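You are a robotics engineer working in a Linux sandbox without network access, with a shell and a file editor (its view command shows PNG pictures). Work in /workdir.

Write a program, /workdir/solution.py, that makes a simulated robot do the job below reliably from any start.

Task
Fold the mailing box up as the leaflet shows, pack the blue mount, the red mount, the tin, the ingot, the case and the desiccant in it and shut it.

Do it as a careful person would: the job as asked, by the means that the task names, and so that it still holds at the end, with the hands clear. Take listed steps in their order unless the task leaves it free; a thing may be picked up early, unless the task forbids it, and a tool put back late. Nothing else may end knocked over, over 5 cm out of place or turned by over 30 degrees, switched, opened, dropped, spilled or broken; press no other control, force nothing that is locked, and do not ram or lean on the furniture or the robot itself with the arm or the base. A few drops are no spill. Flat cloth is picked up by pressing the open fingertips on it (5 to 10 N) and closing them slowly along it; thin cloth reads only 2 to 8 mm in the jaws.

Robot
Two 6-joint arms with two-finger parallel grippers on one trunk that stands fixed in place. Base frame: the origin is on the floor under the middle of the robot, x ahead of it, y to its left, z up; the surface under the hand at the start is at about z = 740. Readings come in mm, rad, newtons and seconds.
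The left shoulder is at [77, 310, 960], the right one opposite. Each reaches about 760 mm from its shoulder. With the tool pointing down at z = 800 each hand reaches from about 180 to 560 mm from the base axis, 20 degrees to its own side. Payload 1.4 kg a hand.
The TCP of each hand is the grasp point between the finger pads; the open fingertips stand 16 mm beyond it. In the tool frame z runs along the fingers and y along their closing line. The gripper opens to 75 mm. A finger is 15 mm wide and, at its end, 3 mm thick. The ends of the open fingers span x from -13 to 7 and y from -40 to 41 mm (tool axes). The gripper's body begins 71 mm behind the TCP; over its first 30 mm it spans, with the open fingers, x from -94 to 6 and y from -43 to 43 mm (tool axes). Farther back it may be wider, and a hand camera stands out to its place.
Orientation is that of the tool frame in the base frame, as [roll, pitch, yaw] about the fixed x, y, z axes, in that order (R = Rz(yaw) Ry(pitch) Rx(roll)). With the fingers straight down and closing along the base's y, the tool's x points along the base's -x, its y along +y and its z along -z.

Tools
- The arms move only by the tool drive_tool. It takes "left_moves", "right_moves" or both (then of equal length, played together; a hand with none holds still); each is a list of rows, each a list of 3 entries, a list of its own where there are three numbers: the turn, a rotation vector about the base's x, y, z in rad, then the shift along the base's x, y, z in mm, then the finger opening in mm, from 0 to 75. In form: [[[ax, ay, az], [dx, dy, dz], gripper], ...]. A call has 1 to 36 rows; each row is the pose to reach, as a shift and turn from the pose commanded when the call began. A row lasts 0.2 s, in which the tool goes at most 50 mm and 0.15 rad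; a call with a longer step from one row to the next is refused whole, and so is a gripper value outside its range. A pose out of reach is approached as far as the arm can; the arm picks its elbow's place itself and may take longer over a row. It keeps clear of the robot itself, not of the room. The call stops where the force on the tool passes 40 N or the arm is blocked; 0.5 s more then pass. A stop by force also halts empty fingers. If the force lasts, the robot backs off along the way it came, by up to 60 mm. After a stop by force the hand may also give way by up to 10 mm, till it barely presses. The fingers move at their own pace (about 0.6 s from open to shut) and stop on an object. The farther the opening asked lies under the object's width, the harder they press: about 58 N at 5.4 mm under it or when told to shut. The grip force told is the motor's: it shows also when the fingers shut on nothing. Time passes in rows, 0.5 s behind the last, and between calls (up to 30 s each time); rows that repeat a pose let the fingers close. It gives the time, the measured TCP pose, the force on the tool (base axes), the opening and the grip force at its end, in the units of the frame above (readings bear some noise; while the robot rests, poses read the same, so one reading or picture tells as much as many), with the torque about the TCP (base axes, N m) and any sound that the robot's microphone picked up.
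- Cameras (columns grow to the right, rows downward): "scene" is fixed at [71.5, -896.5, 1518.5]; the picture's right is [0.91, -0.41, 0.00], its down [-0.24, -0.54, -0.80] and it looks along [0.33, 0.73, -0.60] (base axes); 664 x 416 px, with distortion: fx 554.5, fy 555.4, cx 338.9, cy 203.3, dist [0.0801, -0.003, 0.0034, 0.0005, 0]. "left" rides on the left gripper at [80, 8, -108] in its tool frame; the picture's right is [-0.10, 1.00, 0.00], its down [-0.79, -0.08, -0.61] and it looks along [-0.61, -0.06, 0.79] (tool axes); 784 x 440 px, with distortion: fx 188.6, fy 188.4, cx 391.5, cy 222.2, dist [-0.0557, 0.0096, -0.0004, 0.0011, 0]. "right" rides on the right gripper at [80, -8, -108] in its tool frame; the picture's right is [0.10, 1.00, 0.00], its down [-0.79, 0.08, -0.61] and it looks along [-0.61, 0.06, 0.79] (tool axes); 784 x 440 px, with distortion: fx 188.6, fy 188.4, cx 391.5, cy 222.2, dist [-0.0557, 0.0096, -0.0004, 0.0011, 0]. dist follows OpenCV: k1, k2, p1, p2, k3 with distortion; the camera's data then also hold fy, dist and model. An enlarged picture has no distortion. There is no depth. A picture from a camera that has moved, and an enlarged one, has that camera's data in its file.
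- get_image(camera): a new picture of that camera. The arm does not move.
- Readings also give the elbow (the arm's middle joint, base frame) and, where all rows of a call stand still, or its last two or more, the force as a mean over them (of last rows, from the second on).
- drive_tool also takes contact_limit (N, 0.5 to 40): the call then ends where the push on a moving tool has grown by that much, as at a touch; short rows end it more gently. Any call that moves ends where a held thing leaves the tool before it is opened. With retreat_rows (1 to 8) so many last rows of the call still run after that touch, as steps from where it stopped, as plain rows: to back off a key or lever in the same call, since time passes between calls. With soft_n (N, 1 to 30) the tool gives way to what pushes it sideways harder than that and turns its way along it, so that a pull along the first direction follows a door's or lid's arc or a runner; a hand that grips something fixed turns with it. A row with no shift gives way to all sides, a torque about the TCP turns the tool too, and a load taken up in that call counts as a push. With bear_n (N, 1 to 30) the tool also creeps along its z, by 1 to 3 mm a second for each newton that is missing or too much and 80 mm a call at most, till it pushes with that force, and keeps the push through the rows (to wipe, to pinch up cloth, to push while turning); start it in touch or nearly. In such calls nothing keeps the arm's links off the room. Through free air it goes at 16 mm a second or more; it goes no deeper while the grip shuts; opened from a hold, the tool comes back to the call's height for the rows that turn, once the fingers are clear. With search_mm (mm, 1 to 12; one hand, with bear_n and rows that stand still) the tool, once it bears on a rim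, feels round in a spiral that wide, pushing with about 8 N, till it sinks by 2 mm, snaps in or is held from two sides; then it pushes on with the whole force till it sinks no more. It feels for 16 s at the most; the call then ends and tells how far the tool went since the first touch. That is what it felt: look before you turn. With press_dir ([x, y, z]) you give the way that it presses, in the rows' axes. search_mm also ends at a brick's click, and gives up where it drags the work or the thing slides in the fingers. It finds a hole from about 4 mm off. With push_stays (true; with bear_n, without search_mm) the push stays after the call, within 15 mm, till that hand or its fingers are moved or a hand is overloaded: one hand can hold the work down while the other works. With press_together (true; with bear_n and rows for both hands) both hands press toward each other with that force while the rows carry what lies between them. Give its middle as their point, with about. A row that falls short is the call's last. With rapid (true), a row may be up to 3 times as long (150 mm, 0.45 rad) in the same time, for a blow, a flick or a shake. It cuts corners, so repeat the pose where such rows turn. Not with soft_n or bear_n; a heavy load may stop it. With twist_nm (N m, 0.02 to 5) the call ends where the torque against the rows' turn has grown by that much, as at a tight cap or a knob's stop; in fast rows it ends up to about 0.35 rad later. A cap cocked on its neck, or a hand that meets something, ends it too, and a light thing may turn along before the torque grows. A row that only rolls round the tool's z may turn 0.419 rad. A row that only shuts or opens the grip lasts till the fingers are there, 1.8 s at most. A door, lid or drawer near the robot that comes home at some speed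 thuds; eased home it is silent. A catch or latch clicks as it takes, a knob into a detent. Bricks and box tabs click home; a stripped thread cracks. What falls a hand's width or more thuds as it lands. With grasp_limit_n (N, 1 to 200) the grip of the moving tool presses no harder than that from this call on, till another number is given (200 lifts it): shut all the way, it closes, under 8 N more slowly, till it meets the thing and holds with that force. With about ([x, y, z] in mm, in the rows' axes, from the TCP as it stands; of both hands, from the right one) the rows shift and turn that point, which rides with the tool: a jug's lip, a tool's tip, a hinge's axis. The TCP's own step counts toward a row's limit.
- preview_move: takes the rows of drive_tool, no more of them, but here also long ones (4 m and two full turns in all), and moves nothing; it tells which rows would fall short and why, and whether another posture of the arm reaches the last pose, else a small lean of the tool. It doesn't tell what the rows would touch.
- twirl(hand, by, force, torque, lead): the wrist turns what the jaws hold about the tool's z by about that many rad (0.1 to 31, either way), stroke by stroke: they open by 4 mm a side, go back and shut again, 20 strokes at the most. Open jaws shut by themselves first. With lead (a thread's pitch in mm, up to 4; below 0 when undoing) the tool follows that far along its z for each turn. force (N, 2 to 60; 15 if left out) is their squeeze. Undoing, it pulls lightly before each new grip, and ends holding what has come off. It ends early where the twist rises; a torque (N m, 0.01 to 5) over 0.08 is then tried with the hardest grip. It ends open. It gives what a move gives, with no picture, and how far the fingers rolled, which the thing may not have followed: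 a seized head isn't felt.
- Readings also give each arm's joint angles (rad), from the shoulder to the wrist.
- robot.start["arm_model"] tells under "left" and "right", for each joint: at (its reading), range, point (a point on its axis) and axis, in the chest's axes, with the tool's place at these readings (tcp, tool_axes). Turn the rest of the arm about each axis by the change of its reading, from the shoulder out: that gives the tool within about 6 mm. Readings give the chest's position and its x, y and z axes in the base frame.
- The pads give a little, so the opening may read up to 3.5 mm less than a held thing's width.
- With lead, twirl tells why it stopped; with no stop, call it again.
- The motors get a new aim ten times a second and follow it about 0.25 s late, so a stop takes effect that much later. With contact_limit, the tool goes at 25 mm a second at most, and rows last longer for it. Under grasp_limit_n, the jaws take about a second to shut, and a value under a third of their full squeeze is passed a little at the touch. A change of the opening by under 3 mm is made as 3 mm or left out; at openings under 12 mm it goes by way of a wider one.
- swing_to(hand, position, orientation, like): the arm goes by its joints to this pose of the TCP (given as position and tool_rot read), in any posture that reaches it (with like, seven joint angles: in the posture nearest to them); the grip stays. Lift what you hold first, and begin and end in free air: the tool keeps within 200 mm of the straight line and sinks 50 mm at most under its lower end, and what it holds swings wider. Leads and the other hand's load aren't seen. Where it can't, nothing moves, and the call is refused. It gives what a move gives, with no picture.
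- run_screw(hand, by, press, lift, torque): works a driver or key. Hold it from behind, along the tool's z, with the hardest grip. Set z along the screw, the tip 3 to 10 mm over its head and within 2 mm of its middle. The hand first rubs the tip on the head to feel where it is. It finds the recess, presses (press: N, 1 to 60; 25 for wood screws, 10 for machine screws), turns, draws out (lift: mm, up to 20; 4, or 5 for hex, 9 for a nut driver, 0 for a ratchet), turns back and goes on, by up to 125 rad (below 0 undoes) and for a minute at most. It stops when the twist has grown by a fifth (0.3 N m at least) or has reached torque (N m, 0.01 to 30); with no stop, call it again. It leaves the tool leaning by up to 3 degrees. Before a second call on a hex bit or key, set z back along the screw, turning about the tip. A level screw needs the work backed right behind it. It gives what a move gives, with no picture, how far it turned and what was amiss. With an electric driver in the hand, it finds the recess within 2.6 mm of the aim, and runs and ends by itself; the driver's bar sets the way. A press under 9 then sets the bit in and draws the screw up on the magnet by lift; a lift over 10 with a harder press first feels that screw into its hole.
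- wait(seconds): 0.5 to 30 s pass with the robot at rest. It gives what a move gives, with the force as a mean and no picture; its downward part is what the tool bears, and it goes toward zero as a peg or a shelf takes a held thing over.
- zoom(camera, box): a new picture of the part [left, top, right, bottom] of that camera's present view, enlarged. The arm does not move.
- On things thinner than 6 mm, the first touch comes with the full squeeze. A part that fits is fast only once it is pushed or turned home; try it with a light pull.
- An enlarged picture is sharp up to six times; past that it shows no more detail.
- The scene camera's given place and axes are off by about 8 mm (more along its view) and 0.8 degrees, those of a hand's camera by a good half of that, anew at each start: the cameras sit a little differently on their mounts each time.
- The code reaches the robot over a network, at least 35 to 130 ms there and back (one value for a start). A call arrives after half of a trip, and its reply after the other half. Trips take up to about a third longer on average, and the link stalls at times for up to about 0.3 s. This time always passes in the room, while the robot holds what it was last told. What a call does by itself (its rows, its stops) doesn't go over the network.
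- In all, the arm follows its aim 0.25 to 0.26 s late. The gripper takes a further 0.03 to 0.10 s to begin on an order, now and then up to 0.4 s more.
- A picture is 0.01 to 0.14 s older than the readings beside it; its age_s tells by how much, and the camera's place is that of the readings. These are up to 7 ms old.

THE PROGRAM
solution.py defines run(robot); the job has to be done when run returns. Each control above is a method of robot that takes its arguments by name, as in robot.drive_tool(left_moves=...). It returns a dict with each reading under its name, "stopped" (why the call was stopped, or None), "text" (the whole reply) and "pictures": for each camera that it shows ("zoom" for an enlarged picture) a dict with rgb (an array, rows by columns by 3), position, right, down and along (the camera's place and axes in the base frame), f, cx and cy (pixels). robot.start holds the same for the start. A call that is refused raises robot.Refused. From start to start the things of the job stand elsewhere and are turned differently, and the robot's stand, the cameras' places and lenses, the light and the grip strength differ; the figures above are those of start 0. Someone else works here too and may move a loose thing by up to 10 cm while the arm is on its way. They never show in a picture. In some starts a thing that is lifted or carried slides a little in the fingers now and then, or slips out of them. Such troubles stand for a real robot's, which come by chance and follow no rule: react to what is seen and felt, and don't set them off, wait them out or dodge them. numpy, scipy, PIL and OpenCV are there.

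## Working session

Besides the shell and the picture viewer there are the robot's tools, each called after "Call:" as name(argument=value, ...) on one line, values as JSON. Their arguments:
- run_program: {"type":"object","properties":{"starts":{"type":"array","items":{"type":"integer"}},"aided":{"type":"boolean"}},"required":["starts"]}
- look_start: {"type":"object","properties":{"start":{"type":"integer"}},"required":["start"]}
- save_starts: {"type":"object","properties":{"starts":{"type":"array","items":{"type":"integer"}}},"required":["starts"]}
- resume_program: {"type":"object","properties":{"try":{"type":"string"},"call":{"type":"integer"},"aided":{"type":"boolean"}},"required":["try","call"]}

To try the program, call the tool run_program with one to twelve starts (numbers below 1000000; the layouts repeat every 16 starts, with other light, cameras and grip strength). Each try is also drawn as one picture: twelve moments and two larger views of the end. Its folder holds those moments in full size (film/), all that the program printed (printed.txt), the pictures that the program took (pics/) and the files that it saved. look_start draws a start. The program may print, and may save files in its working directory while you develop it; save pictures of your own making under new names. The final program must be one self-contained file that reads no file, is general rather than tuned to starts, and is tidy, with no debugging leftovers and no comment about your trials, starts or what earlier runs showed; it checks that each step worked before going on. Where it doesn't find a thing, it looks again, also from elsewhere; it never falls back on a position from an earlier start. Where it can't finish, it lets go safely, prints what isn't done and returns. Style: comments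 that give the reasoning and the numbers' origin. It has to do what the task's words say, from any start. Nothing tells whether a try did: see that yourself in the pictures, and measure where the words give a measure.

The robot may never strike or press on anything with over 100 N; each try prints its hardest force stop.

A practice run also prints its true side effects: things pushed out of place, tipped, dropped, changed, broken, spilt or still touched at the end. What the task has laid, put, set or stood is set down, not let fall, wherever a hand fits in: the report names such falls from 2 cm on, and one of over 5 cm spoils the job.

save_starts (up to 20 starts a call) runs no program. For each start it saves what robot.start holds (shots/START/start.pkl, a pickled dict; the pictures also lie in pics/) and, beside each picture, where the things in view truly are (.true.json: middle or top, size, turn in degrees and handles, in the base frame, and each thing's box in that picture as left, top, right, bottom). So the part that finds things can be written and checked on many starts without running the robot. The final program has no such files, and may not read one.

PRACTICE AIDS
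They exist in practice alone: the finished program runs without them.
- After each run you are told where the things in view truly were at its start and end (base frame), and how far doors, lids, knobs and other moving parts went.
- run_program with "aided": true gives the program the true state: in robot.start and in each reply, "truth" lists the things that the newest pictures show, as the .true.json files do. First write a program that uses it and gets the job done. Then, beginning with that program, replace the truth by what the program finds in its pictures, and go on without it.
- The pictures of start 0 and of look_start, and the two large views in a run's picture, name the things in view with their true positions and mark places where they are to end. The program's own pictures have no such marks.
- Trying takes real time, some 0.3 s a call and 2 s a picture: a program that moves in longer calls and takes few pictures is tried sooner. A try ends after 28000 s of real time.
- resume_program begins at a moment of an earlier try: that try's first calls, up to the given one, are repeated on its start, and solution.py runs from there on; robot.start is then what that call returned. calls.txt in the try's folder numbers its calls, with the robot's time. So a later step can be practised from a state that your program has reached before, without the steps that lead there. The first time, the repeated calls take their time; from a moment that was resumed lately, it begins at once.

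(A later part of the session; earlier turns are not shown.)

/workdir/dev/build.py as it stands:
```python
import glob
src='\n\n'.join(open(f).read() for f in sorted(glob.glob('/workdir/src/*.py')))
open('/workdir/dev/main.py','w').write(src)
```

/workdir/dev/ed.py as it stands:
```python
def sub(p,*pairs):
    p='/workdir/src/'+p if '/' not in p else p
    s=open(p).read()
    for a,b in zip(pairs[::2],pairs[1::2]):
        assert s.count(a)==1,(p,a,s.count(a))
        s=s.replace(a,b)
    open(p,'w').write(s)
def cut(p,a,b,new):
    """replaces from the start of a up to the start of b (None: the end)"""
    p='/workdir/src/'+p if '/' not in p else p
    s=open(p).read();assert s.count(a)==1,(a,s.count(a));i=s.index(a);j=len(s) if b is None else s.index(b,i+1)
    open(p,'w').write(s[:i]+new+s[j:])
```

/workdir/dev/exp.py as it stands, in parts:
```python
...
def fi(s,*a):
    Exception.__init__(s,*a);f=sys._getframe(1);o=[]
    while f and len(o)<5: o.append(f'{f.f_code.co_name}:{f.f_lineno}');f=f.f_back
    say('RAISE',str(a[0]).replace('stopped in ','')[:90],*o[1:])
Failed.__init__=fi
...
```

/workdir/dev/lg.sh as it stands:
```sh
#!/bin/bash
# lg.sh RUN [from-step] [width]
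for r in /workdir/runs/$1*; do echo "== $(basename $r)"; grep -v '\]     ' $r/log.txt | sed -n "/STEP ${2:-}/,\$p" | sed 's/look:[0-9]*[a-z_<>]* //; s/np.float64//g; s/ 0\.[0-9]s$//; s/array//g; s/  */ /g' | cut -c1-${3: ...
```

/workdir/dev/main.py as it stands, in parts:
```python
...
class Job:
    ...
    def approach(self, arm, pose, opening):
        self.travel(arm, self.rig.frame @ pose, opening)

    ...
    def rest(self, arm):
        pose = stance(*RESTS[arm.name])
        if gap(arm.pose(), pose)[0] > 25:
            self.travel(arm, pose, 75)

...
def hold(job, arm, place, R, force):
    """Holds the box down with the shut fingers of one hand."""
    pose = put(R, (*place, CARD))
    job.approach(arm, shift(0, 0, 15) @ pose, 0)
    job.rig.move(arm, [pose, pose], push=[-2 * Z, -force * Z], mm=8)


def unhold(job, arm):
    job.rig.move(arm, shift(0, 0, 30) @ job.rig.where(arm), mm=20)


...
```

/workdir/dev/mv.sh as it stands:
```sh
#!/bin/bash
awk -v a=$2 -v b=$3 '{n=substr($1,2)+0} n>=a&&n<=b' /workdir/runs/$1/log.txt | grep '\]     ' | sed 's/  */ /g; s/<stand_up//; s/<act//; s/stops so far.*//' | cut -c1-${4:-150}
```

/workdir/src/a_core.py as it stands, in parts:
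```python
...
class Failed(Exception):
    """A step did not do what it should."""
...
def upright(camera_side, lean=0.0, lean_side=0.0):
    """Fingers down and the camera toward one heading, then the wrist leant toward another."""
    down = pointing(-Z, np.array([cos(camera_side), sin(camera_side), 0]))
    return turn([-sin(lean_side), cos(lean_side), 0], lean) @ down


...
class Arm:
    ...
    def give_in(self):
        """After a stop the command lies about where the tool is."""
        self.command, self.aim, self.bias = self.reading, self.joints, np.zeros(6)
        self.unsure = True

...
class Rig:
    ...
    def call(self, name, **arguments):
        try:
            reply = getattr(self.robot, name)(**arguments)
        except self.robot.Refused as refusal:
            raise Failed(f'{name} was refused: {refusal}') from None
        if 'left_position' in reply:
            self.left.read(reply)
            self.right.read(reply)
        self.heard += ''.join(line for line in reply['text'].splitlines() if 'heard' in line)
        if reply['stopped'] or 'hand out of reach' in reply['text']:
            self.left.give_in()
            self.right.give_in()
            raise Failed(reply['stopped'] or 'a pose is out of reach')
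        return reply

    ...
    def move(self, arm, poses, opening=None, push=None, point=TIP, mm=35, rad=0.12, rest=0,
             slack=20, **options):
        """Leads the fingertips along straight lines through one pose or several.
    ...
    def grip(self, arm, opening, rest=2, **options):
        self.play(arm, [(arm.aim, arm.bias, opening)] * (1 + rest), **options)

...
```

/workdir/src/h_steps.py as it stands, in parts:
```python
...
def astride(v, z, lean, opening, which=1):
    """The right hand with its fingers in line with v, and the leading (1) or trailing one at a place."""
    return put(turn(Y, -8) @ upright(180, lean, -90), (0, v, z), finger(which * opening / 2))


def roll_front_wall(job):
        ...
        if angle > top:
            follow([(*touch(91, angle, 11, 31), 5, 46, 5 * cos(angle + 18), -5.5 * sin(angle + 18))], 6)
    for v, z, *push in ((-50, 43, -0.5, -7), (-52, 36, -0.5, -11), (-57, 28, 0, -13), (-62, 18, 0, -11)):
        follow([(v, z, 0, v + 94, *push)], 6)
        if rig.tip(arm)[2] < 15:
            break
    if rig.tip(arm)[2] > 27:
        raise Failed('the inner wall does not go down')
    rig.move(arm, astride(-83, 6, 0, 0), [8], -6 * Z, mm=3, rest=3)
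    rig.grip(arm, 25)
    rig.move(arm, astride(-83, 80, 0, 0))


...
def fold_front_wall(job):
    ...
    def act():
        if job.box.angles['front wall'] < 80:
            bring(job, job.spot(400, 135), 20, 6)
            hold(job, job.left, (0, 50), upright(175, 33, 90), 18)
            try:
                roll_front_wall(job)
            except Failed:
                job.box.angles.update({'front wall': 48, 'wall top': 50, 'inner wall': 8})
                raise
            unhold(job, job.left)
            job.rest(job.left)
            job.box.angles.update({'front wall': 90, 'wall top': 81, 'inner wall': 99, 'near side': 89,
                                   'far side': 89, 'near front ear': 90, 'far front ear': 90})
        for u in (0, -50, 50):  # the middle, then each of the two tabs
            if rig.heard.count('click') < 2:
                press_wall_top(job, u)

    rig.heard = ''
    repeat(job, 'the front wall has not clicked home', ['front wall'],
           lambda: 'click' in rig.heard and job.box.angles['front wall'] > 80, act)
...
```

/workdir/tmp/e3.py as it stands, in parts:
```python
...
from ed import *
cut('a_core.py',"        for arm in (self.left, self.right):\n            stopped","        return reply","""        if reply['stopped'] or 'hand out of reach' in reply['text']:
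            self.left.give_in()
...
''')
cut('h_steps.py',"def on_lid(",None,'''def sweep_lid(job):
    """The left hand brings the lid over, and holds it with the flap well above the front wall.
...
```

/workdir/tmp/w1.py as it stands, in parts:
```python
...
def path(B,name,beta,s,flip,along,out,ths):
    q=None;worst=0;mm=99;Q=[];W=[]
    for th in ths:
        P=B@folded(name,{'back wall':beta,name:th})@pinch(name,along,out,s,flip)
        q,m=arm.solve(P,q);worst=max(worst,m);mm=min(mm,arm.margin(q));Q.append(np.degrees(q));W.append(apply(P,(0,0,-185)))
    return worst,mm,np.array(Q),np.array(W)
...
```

View /workdir/tmp/m0.png

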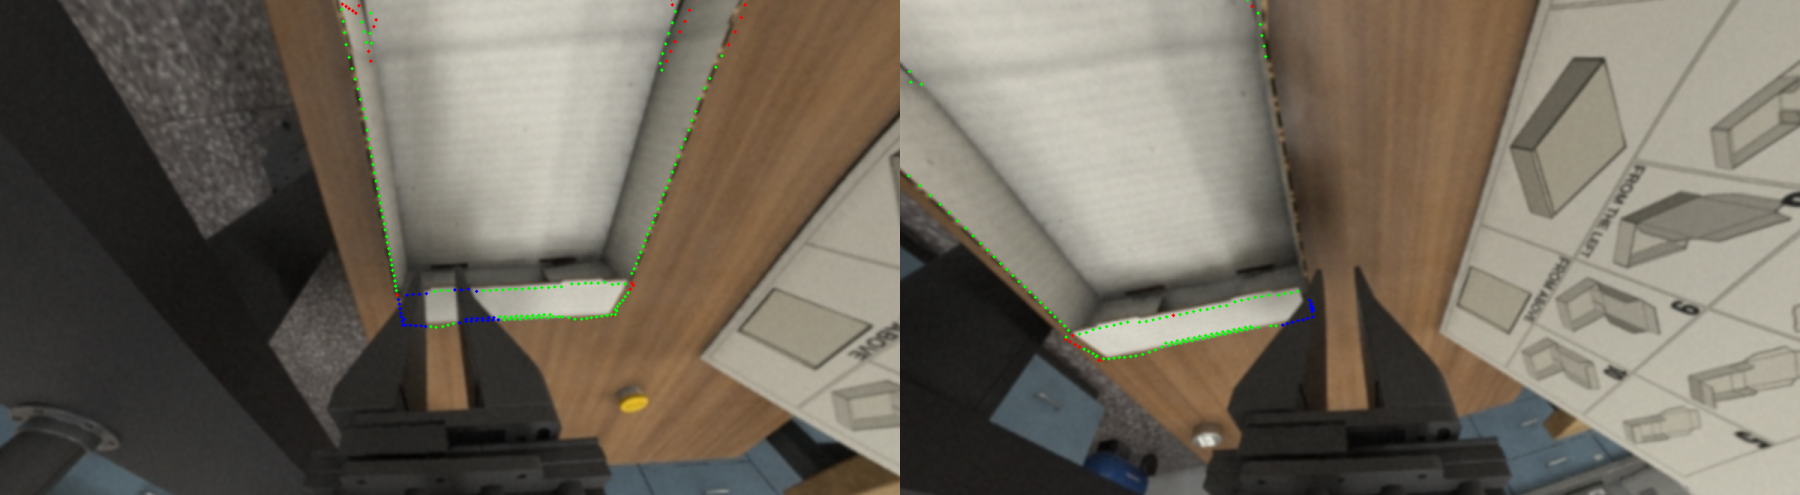

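```bash
cd /workdir && cat dev/draw.py; ls -la tmp/*.png | tail -5; bash dev/lg.sh 079_start10 gauge 150 | grep LOOK | tail -8 | cut -c1-110
```

```text
from main import *
def draw(view,box,reach=1.5,s=2,txt=''):
    im=cv2.resize(np.clip(view.rgb[...,::-1],0,255).astype(np.uint8),None,fx=s,fy=s,interpolation=cv2.INTER_LINEAR)
    P,o,a,_=box.edges(view.pose[:3,3])
    if len(P):
        px,ac,off,h,vis=view.steps(P,o,a,reach)
        for p,hh,v in zip(px,h,vis):
            if np.abs(p).max()<3000: cv2.circle(im,tuple(np.round((p+.5)*s-.5).astype(int).tolist()),1+(s>1),(255,0,0) if not v else (0,255,0) if hh>STEP else (0,0,255),-1)
    cv2.putText(im,txt,(4,18*s),0,.55*s,(0,255,255),s);return im
def sheet(ims,cols,w=None,f='/workdir/tmp/m0.png'):
    if w: ims=[cv2.resize(i,(w,int(w*ims[0].shape[0]/ims[0].shape[1])),interpolation=cv2.INTER_AREA) for i in ims]
    ims=list(ims)
    while len(ims)%cols: ims.append(ims[0]*0)
    cv2.imwrite(f,np.vstack([np.hstack(ims[i:i+cols]) for i in range(0,len(ims),cols)]))
-rw-r--r-- 1 agent agent 3688171 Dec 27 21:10 tmp/leaflet.png
-rw-r--r-- 1 agent agent  945717 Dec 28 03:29 tmp/m0.png
-rw-r--r-- 1 agent agent   34371 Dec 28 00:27 tmp/m1.png
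[271 428s] LOOK True [384.6 161.5 0.1] moved [ 4.6 -4.5 0.1] err [-10.4 -1.5 0.1] ev [297.1 301. ] {'near side
[291 469s] LOOK True [383.6 162.4 -0. ] moved [-1.1 0.9 -0.2] err [-10.4 -0.6 -0. ] ev [268.9 279. ] {'near fr
[311 514s] LOOK True [382.6 161.7 -0.1] moved [-0.9 -0.7 -0.1] err [-10.4 -1.3 -0.1] ev [261.6 283. ] {'far fr
[329 544s] LOOK True [401.4 136. 0.4] moved [1.4 1. 0.4] err [-10.6 -2. 0.4] ev [290.3 314. ] {'front wall': (
[362 601s] LOOK True [392.5 136.6 -0.6] moved [-8.9 0.6 -0.9] err [ -9.5 -34.4 -0.6] ev [284. 333.] {'front wa
[371 616s] LOOK True [391.9 138.6 -0.5] moved [-0.6 2. 0.1] err [-10.1 -32.4 -0.5] ev [280.8 316. ] {'front wa
[381 631s] LOOK True [391.6 138.3 -0.5] moved [-0.3 -0.4 0. ] err [-10.4 -32.7 -0.5] ev [277.9 310. ] {'front 
[391 647s] LOOK True [391.2 137.4 -0.5] moved [-0.4 -0.9 -0. ] err [-10.8 -33.6 -0.5] ev [282.9 312. ] {'front
```

```bash
cd /workdir && cat > tmp/e1.py <<'EOF'
import sys;sys.path.insert(0,'/workdir/dev')
from ed import *
sub('a_core.py',"""        self.heard += ''.join(line for line in reply['text'].splitlines() if 'heard' in line)
        if reply['stopped'] or 'hand out of reach' in reply['text']:
            self.left.give_in()
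            self.right.give_in()
            raise Failed(reply['stopped'] or 'a pose is out of reach')
""","""        lines = reply['text'].splitlines()
        self.heard += ''.join(line for line in lines if 'heard' in line)
        trouble = reply['stopped'] or ''.join(line for line in lines if 'hand out of reach' in line)
        if trouble:
            self.left.give_in()
            self.right.give_in()
            raise Failed(trouble)
""")
sub('h_steps.py',"""    rig.move(arm, astride(-83, 6, 0, 0), [8], -6 * Z, mm=3, rest=3)
    rig.grip(arm, 25)
    rig.move(arm, astride(-83, 80, 0, 0))
""","""    rig.move(arm, astride(-83, 18, 0, 0), [13], mm=3)


def seat_tabs(job):
    \"\"\"Squeezes the plies together, which brings the tabs over the slots, and strokes them in.\"\"\"
    rig, arm = job.rig, job.right
    rig.grip(arm, 0, grasp_limit_n=20)
    rig.move(arm, [astride(-83, z, 0, 0) for z in (17, 7)], push=-7 * Z, mm=3, rest=2, grasp_limit_n=5)
    rig.grip(arm, 25, grasp_limit_n=200)
    rig.move(arm, astride(-83, 80, 0, 0))
""",
"hold(job, job.left, (0, 50), upright(175, 33, 90), 18)","hold(job, job.left, (0, 66), upright(175, 36, 90), 18)",
"""            unhold(job, job.left)
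            job.rest(job.left)
""","""            seat_tabs(job)
            unhold(job, job.left)
            job.rest(job.left)
""",
"""                                   'far side': 89, 'near front ear': 90, 'far front ear': 90})
""","""                                   'far side': 89, 'near front ear': 90, 'far front ear': 90})
        else:
            job.rest(job.left)
            job.approach(job.right, astride(-83, 65, 0, 0), 30)
            rig.move(job.right, astride(-83, 18, 0, 0), mm=15)
            seat_tabs(job)
""")
sub('/workdir/dev/exp.py',"[:90],*o[1:]","[:190],*o[1:]")
EOF
python3 tmp/e1.py && python3 dev/build.py && cat > dev/cfg.py <<'EOF'
FILM=['seat_tabs','roll_front_wall:','press_wall_top','sweep_lid','tuck_flap']
TOL=8
NEXT='end'
def steps(m,S,first): return S[first:first+1]
EOF
grep -h "STEP fold_front_wall" runs/079*/log.txt; ls runs/079_start7/ck_fold_front_wall*; awk '$1>=333&&$1<=338' runs/079_start7/calls.txt
```

```text
[397 660s] STEP fold_front_wall cpu 26
[329 544s] STEP fold_front_wall cpu 16
[335 565s] STEP fold_front_wall cpu 17
[335 579s] STEP fold_front_wall cpu 17
runs/079_start7/ck_fold_front_wall_335_578.8.pkl
333 577.7 s drive_tool
334 578.8 s wait
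335 578.9 s get_image
336 584.3 s drive_tool
337 585.5 s drive_tool
338 588.0 s drive_tool
```

Call:
resume_program(try="079_start7", call=335, aided=true)

```text
start 7: the program ran to its end; ended at 649 s after 44 calls; force stops 0; side effects: none; picture: runs/080_start7/film.png
truly, at the start (base frame, mm): mailing box middle [468.0, 92.0, 741.0], turned -3.0 degrees; blue mount middle [373.0, -186.0, 749.0], turned -61.0 degrees; mailing box inside top [468.0, 94.0, 743.0], turned -3.0 degrees; red mount middle [502.0, -272.0, 749.0], turned -158.0 degrees; tin middle [481.0, -377.0, 750.0], turned 49.0 degrees; ingot middle [696.0, -197.0, 748.0], turned -62.0 degrees; case middle [607.0, -236.0, 749.0], turned 175.0 degrees; desiccant middle [401.0, -302.0, 751.0], turned 25.0 degrees; mailing box left front ear middle [342.0, -14.0, 741.0], turned to -0.0 degrees (shut 90.0, open 0.0); mailing box left side middle [348.0, 99.0, 741.0], turned to 0.0 degrees (shut 90.0, open 0.0); mailing box left back ear middle [354.0, 209.0, 741.0], turned to 0.0 degrees (shut 90.0, open 0.0); mailing box front wall middle [463.0, -18.0, 741.0], turned to -0.0 degrees (shut 90.0, open 0.0); mailing box wall top middle [461.0, -45.0, 741.0], turned to -0.0 degrees (shut 90.0, open 0.0); mailing box inner wall middle [460.0, -72.0, 741.0], turned to 0.0 degrees (shut 90.0, open 0.0); mailing box back wall middle [474.0, 203.0, 741.0], turned to -0.0 degrees (shut 90.0, open 0.0); mailing box left lid wing middle [369.0, 317.0, 741.0], turned to 0.0 degrees (shut 90.0, open 0.0)
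truly, at the end (base frame, mm): mailing box middle [394.0, 140.0, 741.0], turned 1.0 degrees; blue mount middle [373.0, -186.0, 749.0], turned -61.0 degrees; mailing box inside top [394.0, 142.0, 743.0], turned 1.0 degrees; red mount middle [502.0, -272.0, 749.0], turned -158.0 degrees; tin middle [481.0, -377.0, 750.0], turned 49.0 degrees; ingot middle [696.0, -197.0, 748.0], turned -62.0 degrees; case middle [607.0, -236.0, 749.0], turned 175.0 degrees; desiccant middle [401.0, -302.0, 751.0], turned 25.0 degrees; mailing box right side middle [490.0, 142.0, 766.0], turned to 89.5 degrees (shut 90.0, open 0.0); mailing box right back ear middle [494.0, 251.0, 765.0], turned to -10.8 degrees (shut 90.0, open 0.0); mailing box right front ear middle [462.0, 58.0, 766.0], turned to 89.6 degrees (shut 90.0, open 0.0); mailing box wall top middle [395.0, 57.0, 790.0], turned to 80.5 degrees (shut 90.0, open 0.0); mailing box inner wall middle [395.0, 61.0, 767.0], turned to 98.5 degrees (shut 90.0, open 0.0); mailing box front wall middle [395.0, 53.0, 766.0], turned to 89.5 degrees (shut 90.0, open 0.0); mailing box back wall middle [392.0, 251.0, 742.0], turned to 0.1 degrees (shut 90.0, open 0.0); mailing box left side middle [297.0, 139.0, 766.0], turned to 89.4 degrees (shut 90.0, open 0.0)
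truly, parts that move: mailing box left front ear turns from 90 (shut) to 0 (open) degrees: -0 at the start, -25.6 to 145.5 on the way, 89.6 at the end; mailing box left side turns from 90 (shut) to 0 (open) degrees: 0 at the start, 0 to 145.3 on the way, 89.4 at the end; mailing box left back ear turns from 90 (shut) to 0 (open) degrees: 0 at the start, -25.6 to 0.3 on the way, -10.2 at the end; mailing box front wall turns from 90 (shut) to 0 (open) degrees: -0 at the start, -0.9 to 90.8 on the way, 89.5 at the end; mailing box wall top turns from 90 (shut) to 0 (open) degrees: -0 at the start, -0.1 to 97.5 on the way, 80.5 at the end; mailing box inner wall turns from 90 (shut) to 0 (open) degrees: 0 at the start, 0 to 107.6 on the way, 98.5 at the end; mailing box back wall turns from 90 (shut) to 0 (open) degrees: -0 at the start, -2 to 1.4 on the way, 0.1 at the end; mailing box left lid wing turns from 90 (shut) to 0 (open) degrees: 0 at the start, 0 to 0 on the way, 0 at the end
```

```bash
cd /workdir && bash dev/mv.sh 080_start7 348 380 200 | sed "s/'n[fb]e': [0-9.-]*, //g; s/'f[fb]e': [0-9.-]*,* *//g"; bash dev/lg.sh 080
```

```text
[348 604s] follow:1578<roll_front_wall r tip [ -0.1 -70.9 51.1] lag [-0.3 0.3 0.8] o 46.4 F [-0.2, 0.9, 6.0] m 35 
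[349 606s] follow:1578<roll_front_wall r tip [ -1. -71.4 37.6] lag [-1. 0.6 -5.4] o 43.4 F [-5.7, -5.3, 5.0] m 29 
[350 607s] follow:1578<roll_front_wall r tip [ -2.2 -77.6 24.5] lag [ -2.2 -4.6 -11.6] o 43.5 F [0.2, -1.0, 6.6] m 30 
[351 609s] follow:1578<roll_front_wall r tip [ -5.5 -78.7 1.5] lag [ -5.5 -3.2 -26.5] o 36.6 F [-0.3, -0.7, 3.8] m 33 
[352 613s] roll_front_wall:1595 r tip [ -4.9 -77. 6.8] lag [ -4.9 5.9 -11.2] o 15.0 F [-4.4, -1.8, -3.6] m 36 
[353 613s] film {'fw': 89.1, 'wt': 72.8, 'iw': 99.4, 'bw': 1.3, } [394.0, 140.0, 743.0] 1.0
[354 614s] seat_tabs:1601 r tip [ -4. -77.9 8.1] lag [-4. 5.1 -9.9] o 10.9 F [11.6, 13.5, -5.5] m 36 
[355 614s] film {'fw': 89.7, 'wt': 69.8, 'iw': 107.6, 'bw': 1.4, } [394.0, 140.0, 743.0] 1.0
[356 618s] seat_tabs:1602 r tip [ -4.9 -79.9 1.5] lag [-4.9 3.1 -5.5] o 8.8 F [1.2, 1.6, 4.4] m 36 
[357 618s] film {'fw': 89.9, 'wt': 72.7, 'iw': 107.5, } [394.0, 140.0, 741.0] 1.0
[358 620s] seat_tabs:1603 r tip [ -5.7 -84.1 1.1] lag [-5.7 -1.1 -5.9] o 24.8 F [0.5, 1.2, 5.8] m 36 
[359 620s] film {'fw': 89.6, 'wt': 76.3, 'iw': 102.6, } [394.0, 140.0, 741.0] 1.0
[360 621s] seat_tabs:1604 r tip [ -1.3 -80.5 77.9] lag [-1.3 2.5 -2.1] o 24.8 F [10.4, 12.9, -1.6] m 23 
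[361 621s] film {'fw': 89.6, 'wt': 77.5, 'iw': 101.4, } [394.0, 140.0, 741.0] 1.0
[362 622s] unhold:1459 l tip [ 0.6 67.1 30.2] lag [ 0.8 -1.2 -1.1] o 0.0 F [6.4, 1.8, -4.6] m 48 
[363 624s] rest:882 l tip [ 0.3 68. 76.2] lag [ 0.5 -0.3 -2.4] o 0.0 F [4.1, -1.0, -3.0] m 41 
[364 626s] rest:882 l tip [-70.2 313.8 208.3] lag [ 1. -0.4 -1.7] o 75.0 F [1.7, -0.6, -2.0] m 10 
[365 629s] press_wall_top:1610 r tip [ 1.2 -84.5 74.3] lag [ 1.2 -2.5 -4.3] o 50.0 F [-0.4, -1.4, -0.3] m 29 
[366 629s] film {'fw': 89.6, 'wt': 77.6, 'iw': 101.3, 'ns': 89.4, 'fs': 89.6, } [394.0, 140.0, 741.0] 1.0
[367 630s] press_wall_top:1610 r tip [ 1.7 -82.2 66.3] lag [ 1.7 -0.2 4.3] o 50.0 F [1.7, 0.6, 1.7] m 31 
[368 630s] film {'fw': 89.6, 'wt': 77.6, 'iw': 101.3, 'ns': 89.4, 'fs': 89.6, } [394.0, 140.0, 741.0] 1.0
[369 634s] press_wall_top:1611 r tip [ -6. -84.2 47.3] lag [-5.9 -2.1 -4.7] o 49.6 F [2.3, 0.9, 20.0] m 33 heard: click, click
[370 634s] film {'fw': 89.5, 'wt': 80.5, 'iw': 98.5, 'ns': 89.4, 'fs': 89.5, } [394.0, 140.0, 742.0] 1.0
[371 635s] press_wall_top:1612 r tip [ 0.1 -84.3 84.2] lag [ 0.1 -2.3 -2.8] o 50.0 F [-9.0, -10.0, -1.8] m 27 
[372 635s] film {'fw': 89.5, 'wt': 80.5, 'iw': 98.5, 'ns': 89.4, 'fs': 89.5, } [394.0, 140.0, 741.0] 1.0
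[373 640s] rest:882<look r tip [ -75.3 -432.9 209.9] lag [ 1.3 3. -0.1] o 75.0 F [2.8, 0.8, 1.7] m 16 
[374 645s] look:908<repeat l tip [-68.9 21.1 126.5] lag [1.1 1.1 1.5] o 75.0 F [1.2, 0.0, 1.0] m 30 
[377 648s] look:908<repeat l tip [ 99.1 19.5 125.3] lag [-2.6 -0.6 0.3] o 75.0 F [-9.1, 4.0, -1.3] m 34 
== 080_start7
[335 579s] STEP fold_front_wall cpu 1
[379 649s] LOOK True [403.7 136.8 0.5] moved [0.3 0.4 0.1] err [ 9.7 -3.2 -0.5] ev [282. 309.] {'front wall': (90, 89.5)}
[379 649s] STEP fold_back_ears cpu 1
[379 649s] DONE
```

```bash
cd /workdir && grep -E "^(35[2-9]) " -A8 runs/080_start7/full.txt | grep -E "^35|right_grip|right_open" | cut -c1-60; cat > tmp/e1.py <<'EOF'
import sys;sys.path.insert(0,'/workdir/dev')
from ed import *
sub('h_steps.py',"""    rig.move(arm, astride(-83, 18, 0, 0), [13], mm=3)
""","""    rig.move(arm, astride(-83, 6, 0, 0), [8], -6 * Z, mm=3, rest=2)
    rig.move(arm, [astride(-83, z, 0, 0) for z in (6, 20)], 26, mm=8)
""",
"""    rig.grip(arm, 0, grasp_limit_n=20)
    rig.move(arm, [astride(-83, z, 0, 0) for z in (17, 7)], push=-7 * Z, mm=3, rest=2, grasp_limit_n=5)
""","""    rig.grip(arm, 0, grasp_limit_n=35)
    rig.move(arm, [astride(-83, z, 0, 0) for z in (19, 7)], push=-10 * Z, mm=3, rest=2, grasp_limit_n=6)
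""","hold(job, job.left, (0, 66), upright(175, 36, 90), 18)","hold(job, job.left, (0, 60), upright(175, 36, 90), 18)",
"rig.move(job.right, astride(-83, 18, 0, 0), mm=15)","rig.move(job.right, astride(-83, 20, 0, 0), mm=15)")
EOF
python3 tmp/e1.py && python3 dev/build.py && sed -i "s/FILM=.*/FILM=['seat_tabs','sweep_lid','tuck_flap']/; s/S\[first:first+1\]/S[first:]/" dev/cfg.py
```

```text
352 drive_tool [386.9 240.9 709.1] [391.3  58.5 777.8] [ -1.
354 drive_tool [386.9 240.9 709.1] [391.3  58.5 777.8] [ -1.
356 drive_tool [386.9 240.9 709.1] [381.2  47.2 743. ] [ -1.
358 drive_tool [386.9 240.9 709.1] [381.2  47.2 743. ] [ -1.
```

Call:
run_program(starts=[7,0,3,10], aided=true)

```text
start 7: the program ran to its end; ended at 663 s after 387 calls; force stops 1, the hardest at 40 N; side effects: none; picture: runs/081_start7/film.png
truly, at the start (base frame, mm): mailing box middle [468.0, 92.0, 741.0], turned -3.0 degrees; blue mount middle [373.0, -186.0, 749.0], turned -61.0 degrees; mailing box inside top [468.0, 94.0, 743.0], turned -3.0 degrees; red mount middle [502.0, -272.0, 749.0], turned -158.0 degrees; tin middle [481.0, -377.0, 750.0], turned 49.0 degrees; ingot middle [696.0, -197.0, 748.0], turned -62.0 degrees; case middle [607.0, -236.0, 749.0], turned 175.0 degrees; desiccant middle [401.0, -302.0, 751.0], turned 25.0 degrees; mailing box left front ear middle [342.0, -14.0, 741.0], turned to -0.0 degrees (shut 90.0, open 0.0); mailing box left side middle [348.0, 99.0, 741.0], turned to 0.0 degrees (shut 90.0, open 0.0); mailing box left back ear middle [354.0, 209.0, 741.0], turned to 0.0 degrees (shut 90.0, open 0.0); mailing box front wall middle [463.0, -18.0, 741.0], turned to -0.0 degrees (shut 90.0, open 0.0); mailing box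 wall top middle [461.0, -45.0, 741.0], turned to -0.0 degrees (shut 90.0, open 0.0); mailing box inner wall middle [460.0, -72.0, 741.0], turned to 0.0 degrees (shut 90.0, open 0.0); mailing box back wall middle [474.0, 203.0, 741.0], turned to -0.0 degrees (shut 90.0, open 0.0); mailing box left lid wing middle [369.0, 317.0, 741.0], turned to 0.0 degrees (shut 90.0, open 0.0)
truly, at the end (base frame, mm): mailing box middle [394.0, 144.0, 742.0], turned 1.0 degrees; blue mount middle [373.0, -186.0, 749.0], turned -61.0 degrees; mailing box inside top [394.0, 145.0, 743.0], turned 1.0 degrees; red mount middle [502.0, -272.0, 749.0], turned -158.0 degrees; tin middle [481.0, -377.0, 750.0], turned 49.0 degrees; ingot middle [696.0, -197.0, 748.0], turned -62.0 degrees; case middle [607.0, -236.0, 749.0], turned 175.0 degrees; desiccant middle [401.0, -302.0, 751.0], turned 25.0 degrees; mailing box right back ear middle [495.0, 255.0, 765.0], turned to -10.8 degrees (shut 90.0, open 0.0); mailing box right side middle [491.0, 145.0, 766.0], turned to 88.7 degrees (shut 90.0, open 0.0); mailing box back wall middle [393.0, 255.0, 741.0], turned to -0.0 degrees (shut 90.0, open 0.0); mailing box right front ear middle [463.0, 61.0, 766.0], turned to 89.6 degrees (shut 90.0, open 0.0); mailing box wall top middle [395.0, 60.0, 790.0], turned to 80.4 degrees (shut 90.0, open 0.0); mailing box right lid wing middle [502.0, 365.0, 742.0], turned to 0.5 degrees (shut 90.0, open 0.0); mailing box inner wall middle [395.0, 64.0, 767.0], turned to 98.6 degrees (shut 90.0, open 0.0); mailing box front wall middle [395.0, 57.0, 766.0], turned to 89.5 degrees (shut 90.0, open 0.0)
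truly, parts that move: mailing box left front ear turns from 90 (shut) to 0 (open) degrees: -0 at the start, -23.7 to 145.8 on the way, 89.6 at the end; mailing box left side turns from 90 (shut) to 0 (open) degrees: 0 at the start, 0 to 144.7 on the way, 88.7 at the end; mailing box left back ear turns from 90 (shut) to 0 (open) degrees: 0 at the start, -23.7 to 0.3 on the way, -9.8 at the end; mailing box front wall turns from 90 (shut) to 0 (open) degrees: -0 at the start, -0.9 to 91 on the way, 89.5 at the end; mailing box wall top turns from 90 (shut) to 0 (open) degrees: -0 at the start, -0.2 to 97.7 on the way, 80.4 at the end; mailing box inner wall turns from 90 (shut) to 0 (open) degrees: 0 at the start, 0 to 105.1 on the way, 98.6 at the end; mailing box back wall turns from 90 (shut) to 0 (open) degrees: -0 at the start, -2 to 0.5 on the way, -0 at the end; mailing box left lid wing turns from 90 (shut) to 0 (open) degrees: 0 at the start, 0 to 0.1 on the way, 0.1 at the end

start 0: the program ran to its end; ended at 1500 s after 915 calls; force stops 1, the hardest at 40 N; side effects: none; picture: runs/081_start0/film.png
truly, at the start (base frame, mm): mailing box middle [472.0, 135.0, 741.0], turned -4.0 degrees; blue mount middle [483.0, -168.0, 749.0], turned -172.0 degrees; mailing box inside top [472.0, 136.0, 743.0], turned -4.0 degrees; red mount middle [461.0, -232.0, 749.0], turned -87.0 degrees; tin middle [357.0, -108.0, 750.0], turned 60.0 degrees; ingot middle [621.0, -52.0, 748.0], turned 140.0 degrees; case middle [346.0, -244.0, 749.0], turned -65.0 degrees; desiccant middle [504.0, -103.0, 751.0], turned 147.0 degrees; mailing box left lid wing middle [376.0, 361.0, 741.0], turned to 0.0 degrees (shut 90.0, open 0.0); mailing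 box lid flap middle [493.0, 451.0, 741.0], turned to 0.0 degrees (shut 90.0, open 0.0); mailing box lid middle [486.0, 351.0, 741.0], turned to 0.0 degrees (shut 90.0, open 0.0); mailing box left back ear middle [359.0, 253.0, 741.0], turned to 0.0 degrees (shut 90.0, open 0.0); mailing box inner wall middle [461.0, -30.0, 741.0], turned to 0.0 degrees (shut 90.0, open 0.0); mailing box left front ear middle [345.0, 30.0, 741.0], turned to -0.0 degrees (shut 90.0, open 0.0); mailing box wall top middle [463.0, -3.0, 741.0], turned to -0.0 degrees (shut 90.0, open 0.0); mailing box back wall middle [479.0, 245.0, 741.0], turned to -0.0 degrees (shut 90.0, open 0.0)
truly, at the end (base frame, mm): mailing box middle [402.0, 41.0, 741.0], turned 2.0 degrees; blue mount middle [454.0, 87.0, 752.0], turned -139.0 degrees; mailing box inside top [402.0, 43.0, 743.0], turned 2.0 degrees; red mount middle [402.0, 85.0, 752.0], turned 36.0 degrees; tin middle [350.0, 82.0, 753.0], turned -5.0 degrees; ingot middle [457.0, 17.0, 751.0], turned 92.0 degrees; case middle [408.0, 18.0, 752.0], turned -88.0 degrees; desiccant middle [357.0, 15.0, 754.0], turned 134.0 degrees; mailing box lid middle [398.0, 170.0, 858.0], turned to 35.2 degrees (shut 90.0, open 0.0); mailing box wall top middle [405.0, -42.0, 790.0], turned to 80.7 degrees (shut 90.0, open 0.0); mailing box front wall middle [405.0, -46.0, 766.0], turned to 89.5 degrees (shut 90.0, open 0.0); mailing box inner wall middle [405.0, -39.0, 767.0], turned to 98.3 degrees (shut 90.0, open 0.0); mailing box lid flap middle [398.0, 164.0, 951.0], turned to 58.2 degrees (shut 90.0, open 0.0); mailing box right lid wing middle [491.0, 155.0, 864.0], turned to 88.3 degrees (shut 90.0, open 0.0); mailing box left lid wing middle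 [307.0, 148.0, 864.0], turned to 90.0 degrees (shut 90.0, open 0.0); mailing box right side middle [499.0, 45.0, 766.0], turned to 88.7 degrees (shut 90.0, open 0.0)
truly, parts that move: mailing box left lid wing turns from 90 (shut) to 0 (open) degrees: 0 at the start, 0 to 154.3 on the way, 90 at the end; mailing box lid flap turns from 90 (shut) to 0 (open) degrees: 0 at the start, -8.8 to 120.6 on the way, 58.2 at the end; mailing box lid turns from 90 (shut) to 0 (open) degrees: 0 at the start, -2.2 to 67.2 on the way, 35.2 at the end; mailing box left back ear turns from 90 (shut) to 0 (open) degrees: 0 at the start, -20.3 to 143.8 on the way, 87.9 at the end; mailing box inner wall turns from 90 (shut) to 0 (open) degrees: 0 at the start, 0 to 110.1 on the way, 98.3 at the end; mailing box left front ear turns from 90 (shut) to 0 (open) degrees: -0 at the start, -19.9 to 145.7 on the way, 89.6 at the end; mailing box wall top turns from 90 (shut) to 0 (open) degrees: -0 at the start, -0.1 to 98.1 on the way, 80.7 at the end; mailing box back wall turns from 90 (shut) to 0 (open) degrees: -0 at the start, -1.9 to 90.4 on the way, 64.4 at the end

start 3: the program ran to its end; ended at 1331 s after 817 calls; force stops 0; side effects: none; picture: runs/081_start3/film.png
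truly, at the start (base frame, mm): mailing box middle [440.0, 158.0, 741.0], turned 25.0 degrees; blue mount middle [504.0, -249.0, 749.0], turned -175.0 degrees; mailing box inside top [439.0, 159.0, 743.0], turned 25.0 degrees; red mount middle [374.0, -230.0, 749.0], turned 161.0 degrees; tin middle [355.0, -140.0, 750.0], turned -3.0 degrees; ingot middle [619.0, -74.0, 748.0], turned -90.0 degrees; case middle [486.0, -177.0, 749.0], turned 17.0 degrees; desiccant middle [719.0, -162.0, 751.0], turned 105.0 degrees; mailing box left side middle [330.0, 108.0, 741.0], turned to 0.0 degrees (shut 90.0, open 0.0); mailing box left front ear middle [377.0, 6.0, 741.0], turned to -0.0 degrees (shut 90.0, open 0.0); mailing box left back ear middle [284.0, 208.0, 741.0], turned to 0.0 degrees (shut 90.0, open 0.0); mailing box front wall middle [486.0, 57.0, 741.0], turned to -0.0 degrees (shut 90.0, open 0.0); mailing box back wall middle [393.0, 259.0, 741.0], turned to -0.0 degrees (shut 90.0, open 0.0); mailing box wall top middle [497.0, 32.0, 741.0], turned to -0.0 degrees (shut 90.0, open 0.0); mailing box left lid wing middle [248.0, 312.0, 741.0], turned to 0.0 degrees (shut 90.0, open 0.0); mailing box inner wall middle [508.0, 8.0, 741.0], turned to -0.0 degrees (shut 90.0, open 0.0)
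truly, at the end (base frame, mm): mailing box middle [398.0, 50.0, 741.0], turned 1.0 degrees; blue mount middle [449.0, 94.0, 752.0], turned -144.0 degrees; mailing box inside top [398.0, 52.0, 743.0], turned 1.0 degrees; red mount middle [397.0, 92.0, 752.0], turned 178.0 degrees; tin middle [346.0, 88.0, 753.0], turned -62.0 degrees; ingot middle [450.0, 21.0, 751.0], turned 92.0 degrees; case middle [479.0, -181.0, 749.0], turned 15.0 degrees; desiccant middle [719.0, -162.0, 751.0], turned 105.0 degrees; mailing box right front ear middle [468.0, -31.0, 766.0], turned to 89.6 degrees (shut 90.0, open 0.0); mailing box wall top middle [400.0, -33.0, 790.0], turned to 80.6 degrees (shut 90.0, open 0.0); mailing box front wall middle [400.0, -36.0, 766.0], turned to 89.5 degrees (shut 90.0, open 0.0); mailing box lid flap middle [392.0, 326.0, 861.0], turned to 52.7 degrees (shut 90.0, open 0.0); mailing box inner wall middle [400.0, -29.0, 767.0], turned to 98.4 degrees (shut 90.0, open 0.0); mailing box right side middle [495.0, 53.0, 766.0], turned to 88.7 degrees (shut 90.0, open 0.0); mailing box left lid wing middle [301.0, 243.0, 821.0], turned to 88.5 degrees (shut 90.0, open 0.0); mailing box lid middle [393.0, 251.0, 803.0], turned to -1.2 degrees (shut 90.0, open 0.0)
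truly, parts that move: mailing box left side turns from 90 (shut) to 0 (open) degrees: 0 at the start, -0.1 to 143.1 on the way, 90.1 at the end; mailing box left front ear turns from 90 (shut) to 0 (open) degrees: -0 at the start, -19.7 to 146 on the way, 89.6 at the end; mailing box left back ear turns from 90 (shut) to 0 (open) degrees: 0 at the start, -19.7 to 143.9 on the way, 84.8 at the end; mailing box front wall turns from 90 (shut) to 0 (open) degrees: -0 at the start, -1.1 to 91 on the way, 89.5 at the end; mailing box back wall turns from 90 (shut) to 0 (open) degrees: -0 at the start, -2 to 84.5 on the way, 29.1 at the end; mailing box wall top turns from 90 (shut) to 0 (open) degrees: -0 at the start, -0.1 to 97.8 on the way, 80.6 at the end; mailing box left lid wing turns from 90 (shut) to 0 (open) degrees: 0 at the start, 0 to 151.6 on the way, 88.5 at the end; mailing box inner wall turns from 90 (shut) to 0 (open) degrees: -0 at the start, -0 to 109.5 on the way, 98.4 at the end

start 10: the program ran to its end; ended at 692 s after 424 calls; force stops 1, the hardest at 40 N; side effects: none; picture: runs/081_start10/film.png
truly, at the start (base frame, mm): mailing box middle [409.0, 154.0, 741.0], turned 24.0 degrees; blue mount middle [444.0, -116.0, 749.0], turned 18.0 degrees; mailing box inside top [409.0, 156.0, 743.0], turned 24.0 degrees; red mount middle [315.0, -355.0, 749.0], turned -22.0 degrees; tin middle [296.0, -197.0, 750.0], turned 80.0 degrees; ingot middle [332.0, -82.0, 748.0], turned 98.0 degrees; case middle [462.0, -216.0, 749.0], turned 92.0 degrees; desiccant middle [605.0, -147.0, 751.0], turned -162.0 degrees; mailing box left side middle [300.0, 104.0, 741.0], turned to 0.0 degrees (shut 90.0, open 0.0);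 mailing box left front ear middle [346.0, 2.0, 741.0], turned to -0.0 degrees (shut 90.0, open 0.0); mailing box front wall middle [455.0, 53.0, 741.0], turned to -0.0 degrees (shut 90.0, open 0.0); mailing box left back ear middle [254.0, 205.0, 741.0], turned to 0.0 degrees (shut 90.0, open 0.0); mailing box wall top middle [467.0, 28.0, 741.0], turned to -0.0 degrees (shut 90.0, open 0.0); mailing box inner wall middle [478.0, 4.0, 741.0], turned to -0.0 degrees (shut 90.0, open 0.0); mailing box back wall middle [364.0, 255.0, 741.0], turned to -0.0 degrees (shut 90.0, open 0.0); mailing box right side middle [519.0, 204.0, 741.0], turned to 0.0 degrees (shut 90.0, open 0.0)
truly, at the end (base frame, mm): mailing box middle [412.0, 140.0, 741.0], turned 0.0 degrees; blue mount middle [375.0, -255.0, 749.0], turned -3.0 degrees; mailing box inside top [412.0, 141.0, 743.0], turned 0.0 degrees; red mount middle [315.0, -355.0, 749.0], turned -22.0 degrees; tin middle [296.0, -197.0, 750.0], turned 80.0 degrees; ingot middle [377.0, -153.0, 748.0], turned 115.0 degrees; case middle [462.0, -216.0, 749.0], turned 92.0 degrees; desiccant middle [605.0, -147.0, 751.0], turned -162.0 degrees; mailing box right back ear middle [514.0, 250.0, 765.0], turned to -11.4 degrees (shut 90.0, open 0.0); mailing box right side middle [509.0, 140.0, 766.0], turned to 88.7 degrees (shut 90.0, open 0.0); mailing box back wall middle [412.0, 251.0, 741.0], turned to -0.0 degrees (shut 90.0, open 0.0); mailing box right front ear middle [480.0, 57.0, 766.0], turned to 89.6 degrees (shut 90.0, open 0.0); mailing box right lid wing middle [522.0, 360.0, 742.0], turned to 0.4 degrees (shut 90.0, open 0.0); mailing box wall top middle [413.0, 56.0, 790.0], turned to 79.3 degrees (shut 90.0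, open 0.0); mailing box inner wall middle [413.0, 60.0, 767.0], turned to 99.7 degrees (shut 90.0, open 0.0); mailing box front wall middle [413.0, 53.0, 766.0], turned to 89.5 degrees (shut 90.0, open 0.0)
truly, parts that move: mailing box left side turns from 90 (shut) to 0 (open) degrees: 0 at the start, 0 to 144.7 on the way, 88.7 at the end; mailing box left front ear turns from 90 (shut) to 0 (open) degrees: -0 at the start, -19.2 to 146.3 on the way, 89.6 at the end; mailing box front wall turns from 90 (shut) to 0 (open) degrees: -0 at the start, -1.5 to 91.1 on the way, 89.5 at the end; mailing box left back ear turns from 90 (shut) to 0 (open) degrees: 0 at the start, -19.5 to 0.6 on the way, -7 at the end; mailing box wall top turns from 90 (shut) to 0 (open) degrees: -0 at the start, -0.1 to 97.7 on the way, 79.3 at the end; mailing box inner wall turns from 90 (shut) to 0 (open) degrees: -0 at the start, -0 to 105.7 on the way, 99.7 at the end; mailing box back wall turns from 90 (shut) to 0 (open) degrees: -0 at the start, -2 to 0.5 on the way, -0 at the end; mailing box right side turns from 90 (shut) to 0 (open) degrees: 0 at the start, 0 to 147.2 on the way, 88.7 at the end
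```

```bash
cd /workdir; for s in 7 10; do bash dev/lg.sh 081_start$s fold_front_wall 230; done; for s in 0 3; do bash dev/lg.sh 081_start$s fold_front_wall 230 | grep -v "LOOK True\|SPY True"; done
```

```text
== 081_start7
[335 578s] STEP fold_front_wall cpu 15
[355 620s] RAISE row 1 (right hand): the force on the tool passed its limit at 40 N (the readings are from after the stop); the commanded pose is now the measured one call:20 play:284 grip:333 seat_tabs:1604
[355 620s] LETGO
[373 643s] LOOK False [402.5 136. 0.5] moved [0. 0. 0.] err [ 8.5 -8. -0.5] ev [141. 289.] {'front wall': (29, 89.5), 'wall top': (1, 80.4), 'inner wall': (1, 98.6), 'near side': (85, 88.7), 'near front ear': (86, 89.6)}
[379 651s] LOOK False [402.5 136. 0.5] moved [0. 0. 0.] err [ 8.5 -8. -0.5] ev [337.7 609. ] {'front wall': (29, 89.5), 'wall top': (1, 80.4), 'inner wall': (1, 98.6), 'near side': (85, 88.7), 'near front ear': (86, 89.6)} 1.9s
[385 660s] LOOK False [402.5 136. 0.5] moved [0. 0. 0.] err [ 8.5 -8. -0.5] ev [540.3 888. ] {'front wall': (29, 89.5), 'wall top': (1, 80.4), 'inner wall': (1, 98.6), 'near side': (85, 88.7), 'near front ear': (86, 89.6)} 2.8s
[385 660s] RAISE the box is not to be made out repeat:1293 fold_front_wall:1643 run:87 run:5
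[385 660s] FAILED Failed('the box is not to be made out') run:87 fold_front_wall:1643 repeat:1293 look:915
== 081_start10
[372 610s] STEP fold_front_wall cpu 15
[392 650s] RAISE row 1 (right hand): the force on the tool passed its limit at 40 N (the readings are from after the stop); the commanded pose is now the measured one call:20 play:284 grip:333 seat_tabs:1604
[392 650s] LETGO
[410 673s] LOOK False [401.5 136.8 0.3] moved [0. 0. 0.] err [-10.5 -3.2 0.3] ev [197.7 306. ] {'front wall': (29, 89.5), 'wall top': (1, 79.3), 'inner wall': (1, 99.7), 'near side': (85, 88.7), 'far side': (85, 88.7)}
[416 681s] LOOK False [401.5 136.8 0.3] moved [0. 0. 0.] err [-10.5 -3.2 0.3] ev [377.4 625. ] {'front wall': (29, 89.5), 'wall top': (1, 79.3), 'inner wall': (1, 99.7), 'near side': (85, 88.7), 'far side': (85, 88.7)} 1.8s
[422 689s] LOOK False [401.5 136.8 0.3] moved [0. 0. 0.] err [-10.5 -3.2 0.3] ev [599.1 917. ] {'front wall': (29, 89.5), 'wall top': (1, 79.3), 'inner wall': (1, 99.7), 'near side': (85, 88.7), 'far side': (85, 88.7)} 2.8s
[422 689s] RAISE the box is not to be made out repeat:1293 fold_front_wall:1643 run:87 run:5
[422 689s] FAILED Failed('the box is not to be made out') run:87 fold_front_wall:1643 repeat:1293 look:915
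== 081_start0
[415 683s] STEP fold_front_wall cpu 22
[453 752s] STEP fold_back_ears cpu 23
[493 840s] STEP fold_back_wall cpu 24
[516 880s] STEP fold_wings cpu 27
[617 1070s] STEP fold_flap cpu 36
[638 1112s] STEP pack cpu 39
[675 1173s] TRANSFER blue mount True [455.1 93.1 743. ]
[682 1181s] PLACED blue mount [52. 42.7 3. ] 0.8991790347629123 12.604984380055363
[698 1207s] TRANSFER red mount True [402. 91.6 743. ]
[705 1216s] PLACED red mount [-0.5 42.8 3. ] 0.938172181447347 16.46399371586172
[721 1239s] TRANSFER tin True [350.5 89.9 743. ]
[728 1250s] PLACED tin [-50. 29.9 3. ] 0.5817283483651968 15.50505144539769
[753 1282s] SURVEY ('blue', ([0.1, 2.1])) ('red ', ([0. , 2.6])) ('tin', ([ 3.5, -8.1])) ('ingo', ([1., 3.]), 1) ('case', ([1., 2.]), 1) ('desi', ([2., 4.]))
[753 1282s] SPY False [('ingo', ([1., 3.]), 1)]
[753 1282s] TRANSFER ingot False [ 422. -316. 740.]
[772 1311s] SURVEY ('blue', ([0.1, 2.1])) ('red ', ([0. , 2.6])) ('tin', ([ 3.5, -8.1])) ('ingo', ([1., 4.]), 1) ('case', ([2., 2.]), 1) ('desi', ([2., 5.]))
[788 1335s] TRANSFER ingot True [455.5 23.7 743. ]
[795 1344s] PLACED ingot [ 51.6 -28.5 3. ] 0.8152888615926107 14.085580986469552
[811 1367s] TRANSFER case True [406.8 25.4 743. ]
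[818 1376s] PLACED case [ 3.8 -24.4 3. ] 0.9122440020243326 14.46994250984495
[834 1402s] TRANSFER desiccant True [354.1 21. 743. ]
[841 1409s] PLACED desiccant [-46.6 -26.3 3. ] 0.9651913113064237 12.53862663903946
[841 1409s] STEP shut cpu 58
[908 1488s] LOOK shut:1803 False [402. 43.5 1.1] moved [0. 0. 0.] err [ 0. 2.5 -0.9] ev [137.1 236. ] {'lid': (92, 35.2), 'flap': (84, 58.2)}
[911 1494s] LOOK shut:1803 False [402. 43.5 1.1] moved [0. 0. 0.] err [ 0. 2.5 -0.9] ev [121.5 172. ] {'lid': (92, 35.2), 'flap': (84, 58.2)}
[914 1500s] LOOK shut:1803 False [402. 43.5 1.1] moved [0. 0. 0.] err [ 0. 2.5 -0.9] ev [124.1 192. ] {'lid': (92, 35.2), 'flap': (84, 58.2)}
[914 1500s] STEP end cpu 64
[914 1500s] DONE
== 081_start3
[337 559s] STEP fold_front_wall cpu 15
[375 629s] STEP fold_back_ears cpu 16
[415 717s] STEP fold_back_wall cpu 17
[438 756s] STEP fold_wings cpu 19
[539 946s] STEP fold_flap cpu 28
[560 987s] STEP pack cpu 31
[597 1047s] TRANSFER blue mount True [457.8 92.7 743. ]
[604 1054s] PLACED blue mount [51. 44.3 3. ] 0.8541462927153616 13.257564670133856
[620 1078s] TRANSFER red mount True [404.8 91.3 743. ]
[627 1086s] PLACED red mount [-1.7 43.6 3. ] 0.9341749085320367 16.411240264338296
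[643 1110s] TRANSFER tin True [353.6 87.6 743. ]
[650 1119s] PLACED tin [-50.2 40.8 3. ] 0.6914587172250899 13.46622816705353
[665 1148s] TRANSFER ingot True [ 499. -270. 740.]
[682 1177s] TRANSFER ingot True [459. 21.8 743. ]
[689 1185s] PLACED ingot [ 49.5 -28.7 3. ] 0.8665750821431478 12.95882013781537
[704 1204s] TRANSFER case True [ 484. -183. 740.]
[720 1222s] TRANSFER case True [ 484. -183. 740.]
[736 1241s] TRANSFER case True [ 484. -183. 740.]
[752 1259s] TRANSFER case True [ 484. -183. 740.]
[768 1277s] TRANSFER case True [ 484. -183. 740.]
[784 1295s] TRANSFER case True [ 484. -183. 740.]
[800 1313s] TRANSFER case True [ 484. -183. 740.]
[816 1331s] TRANSFER case True [ 484. -183. 740.]
[816 1331s] RAISE the case is not packed pack:1736 run:87 run:5 <module>:74
[816 1331s] FAILED Failed('the case is not packed') run:87 pack:1736 pack_item:1728
```

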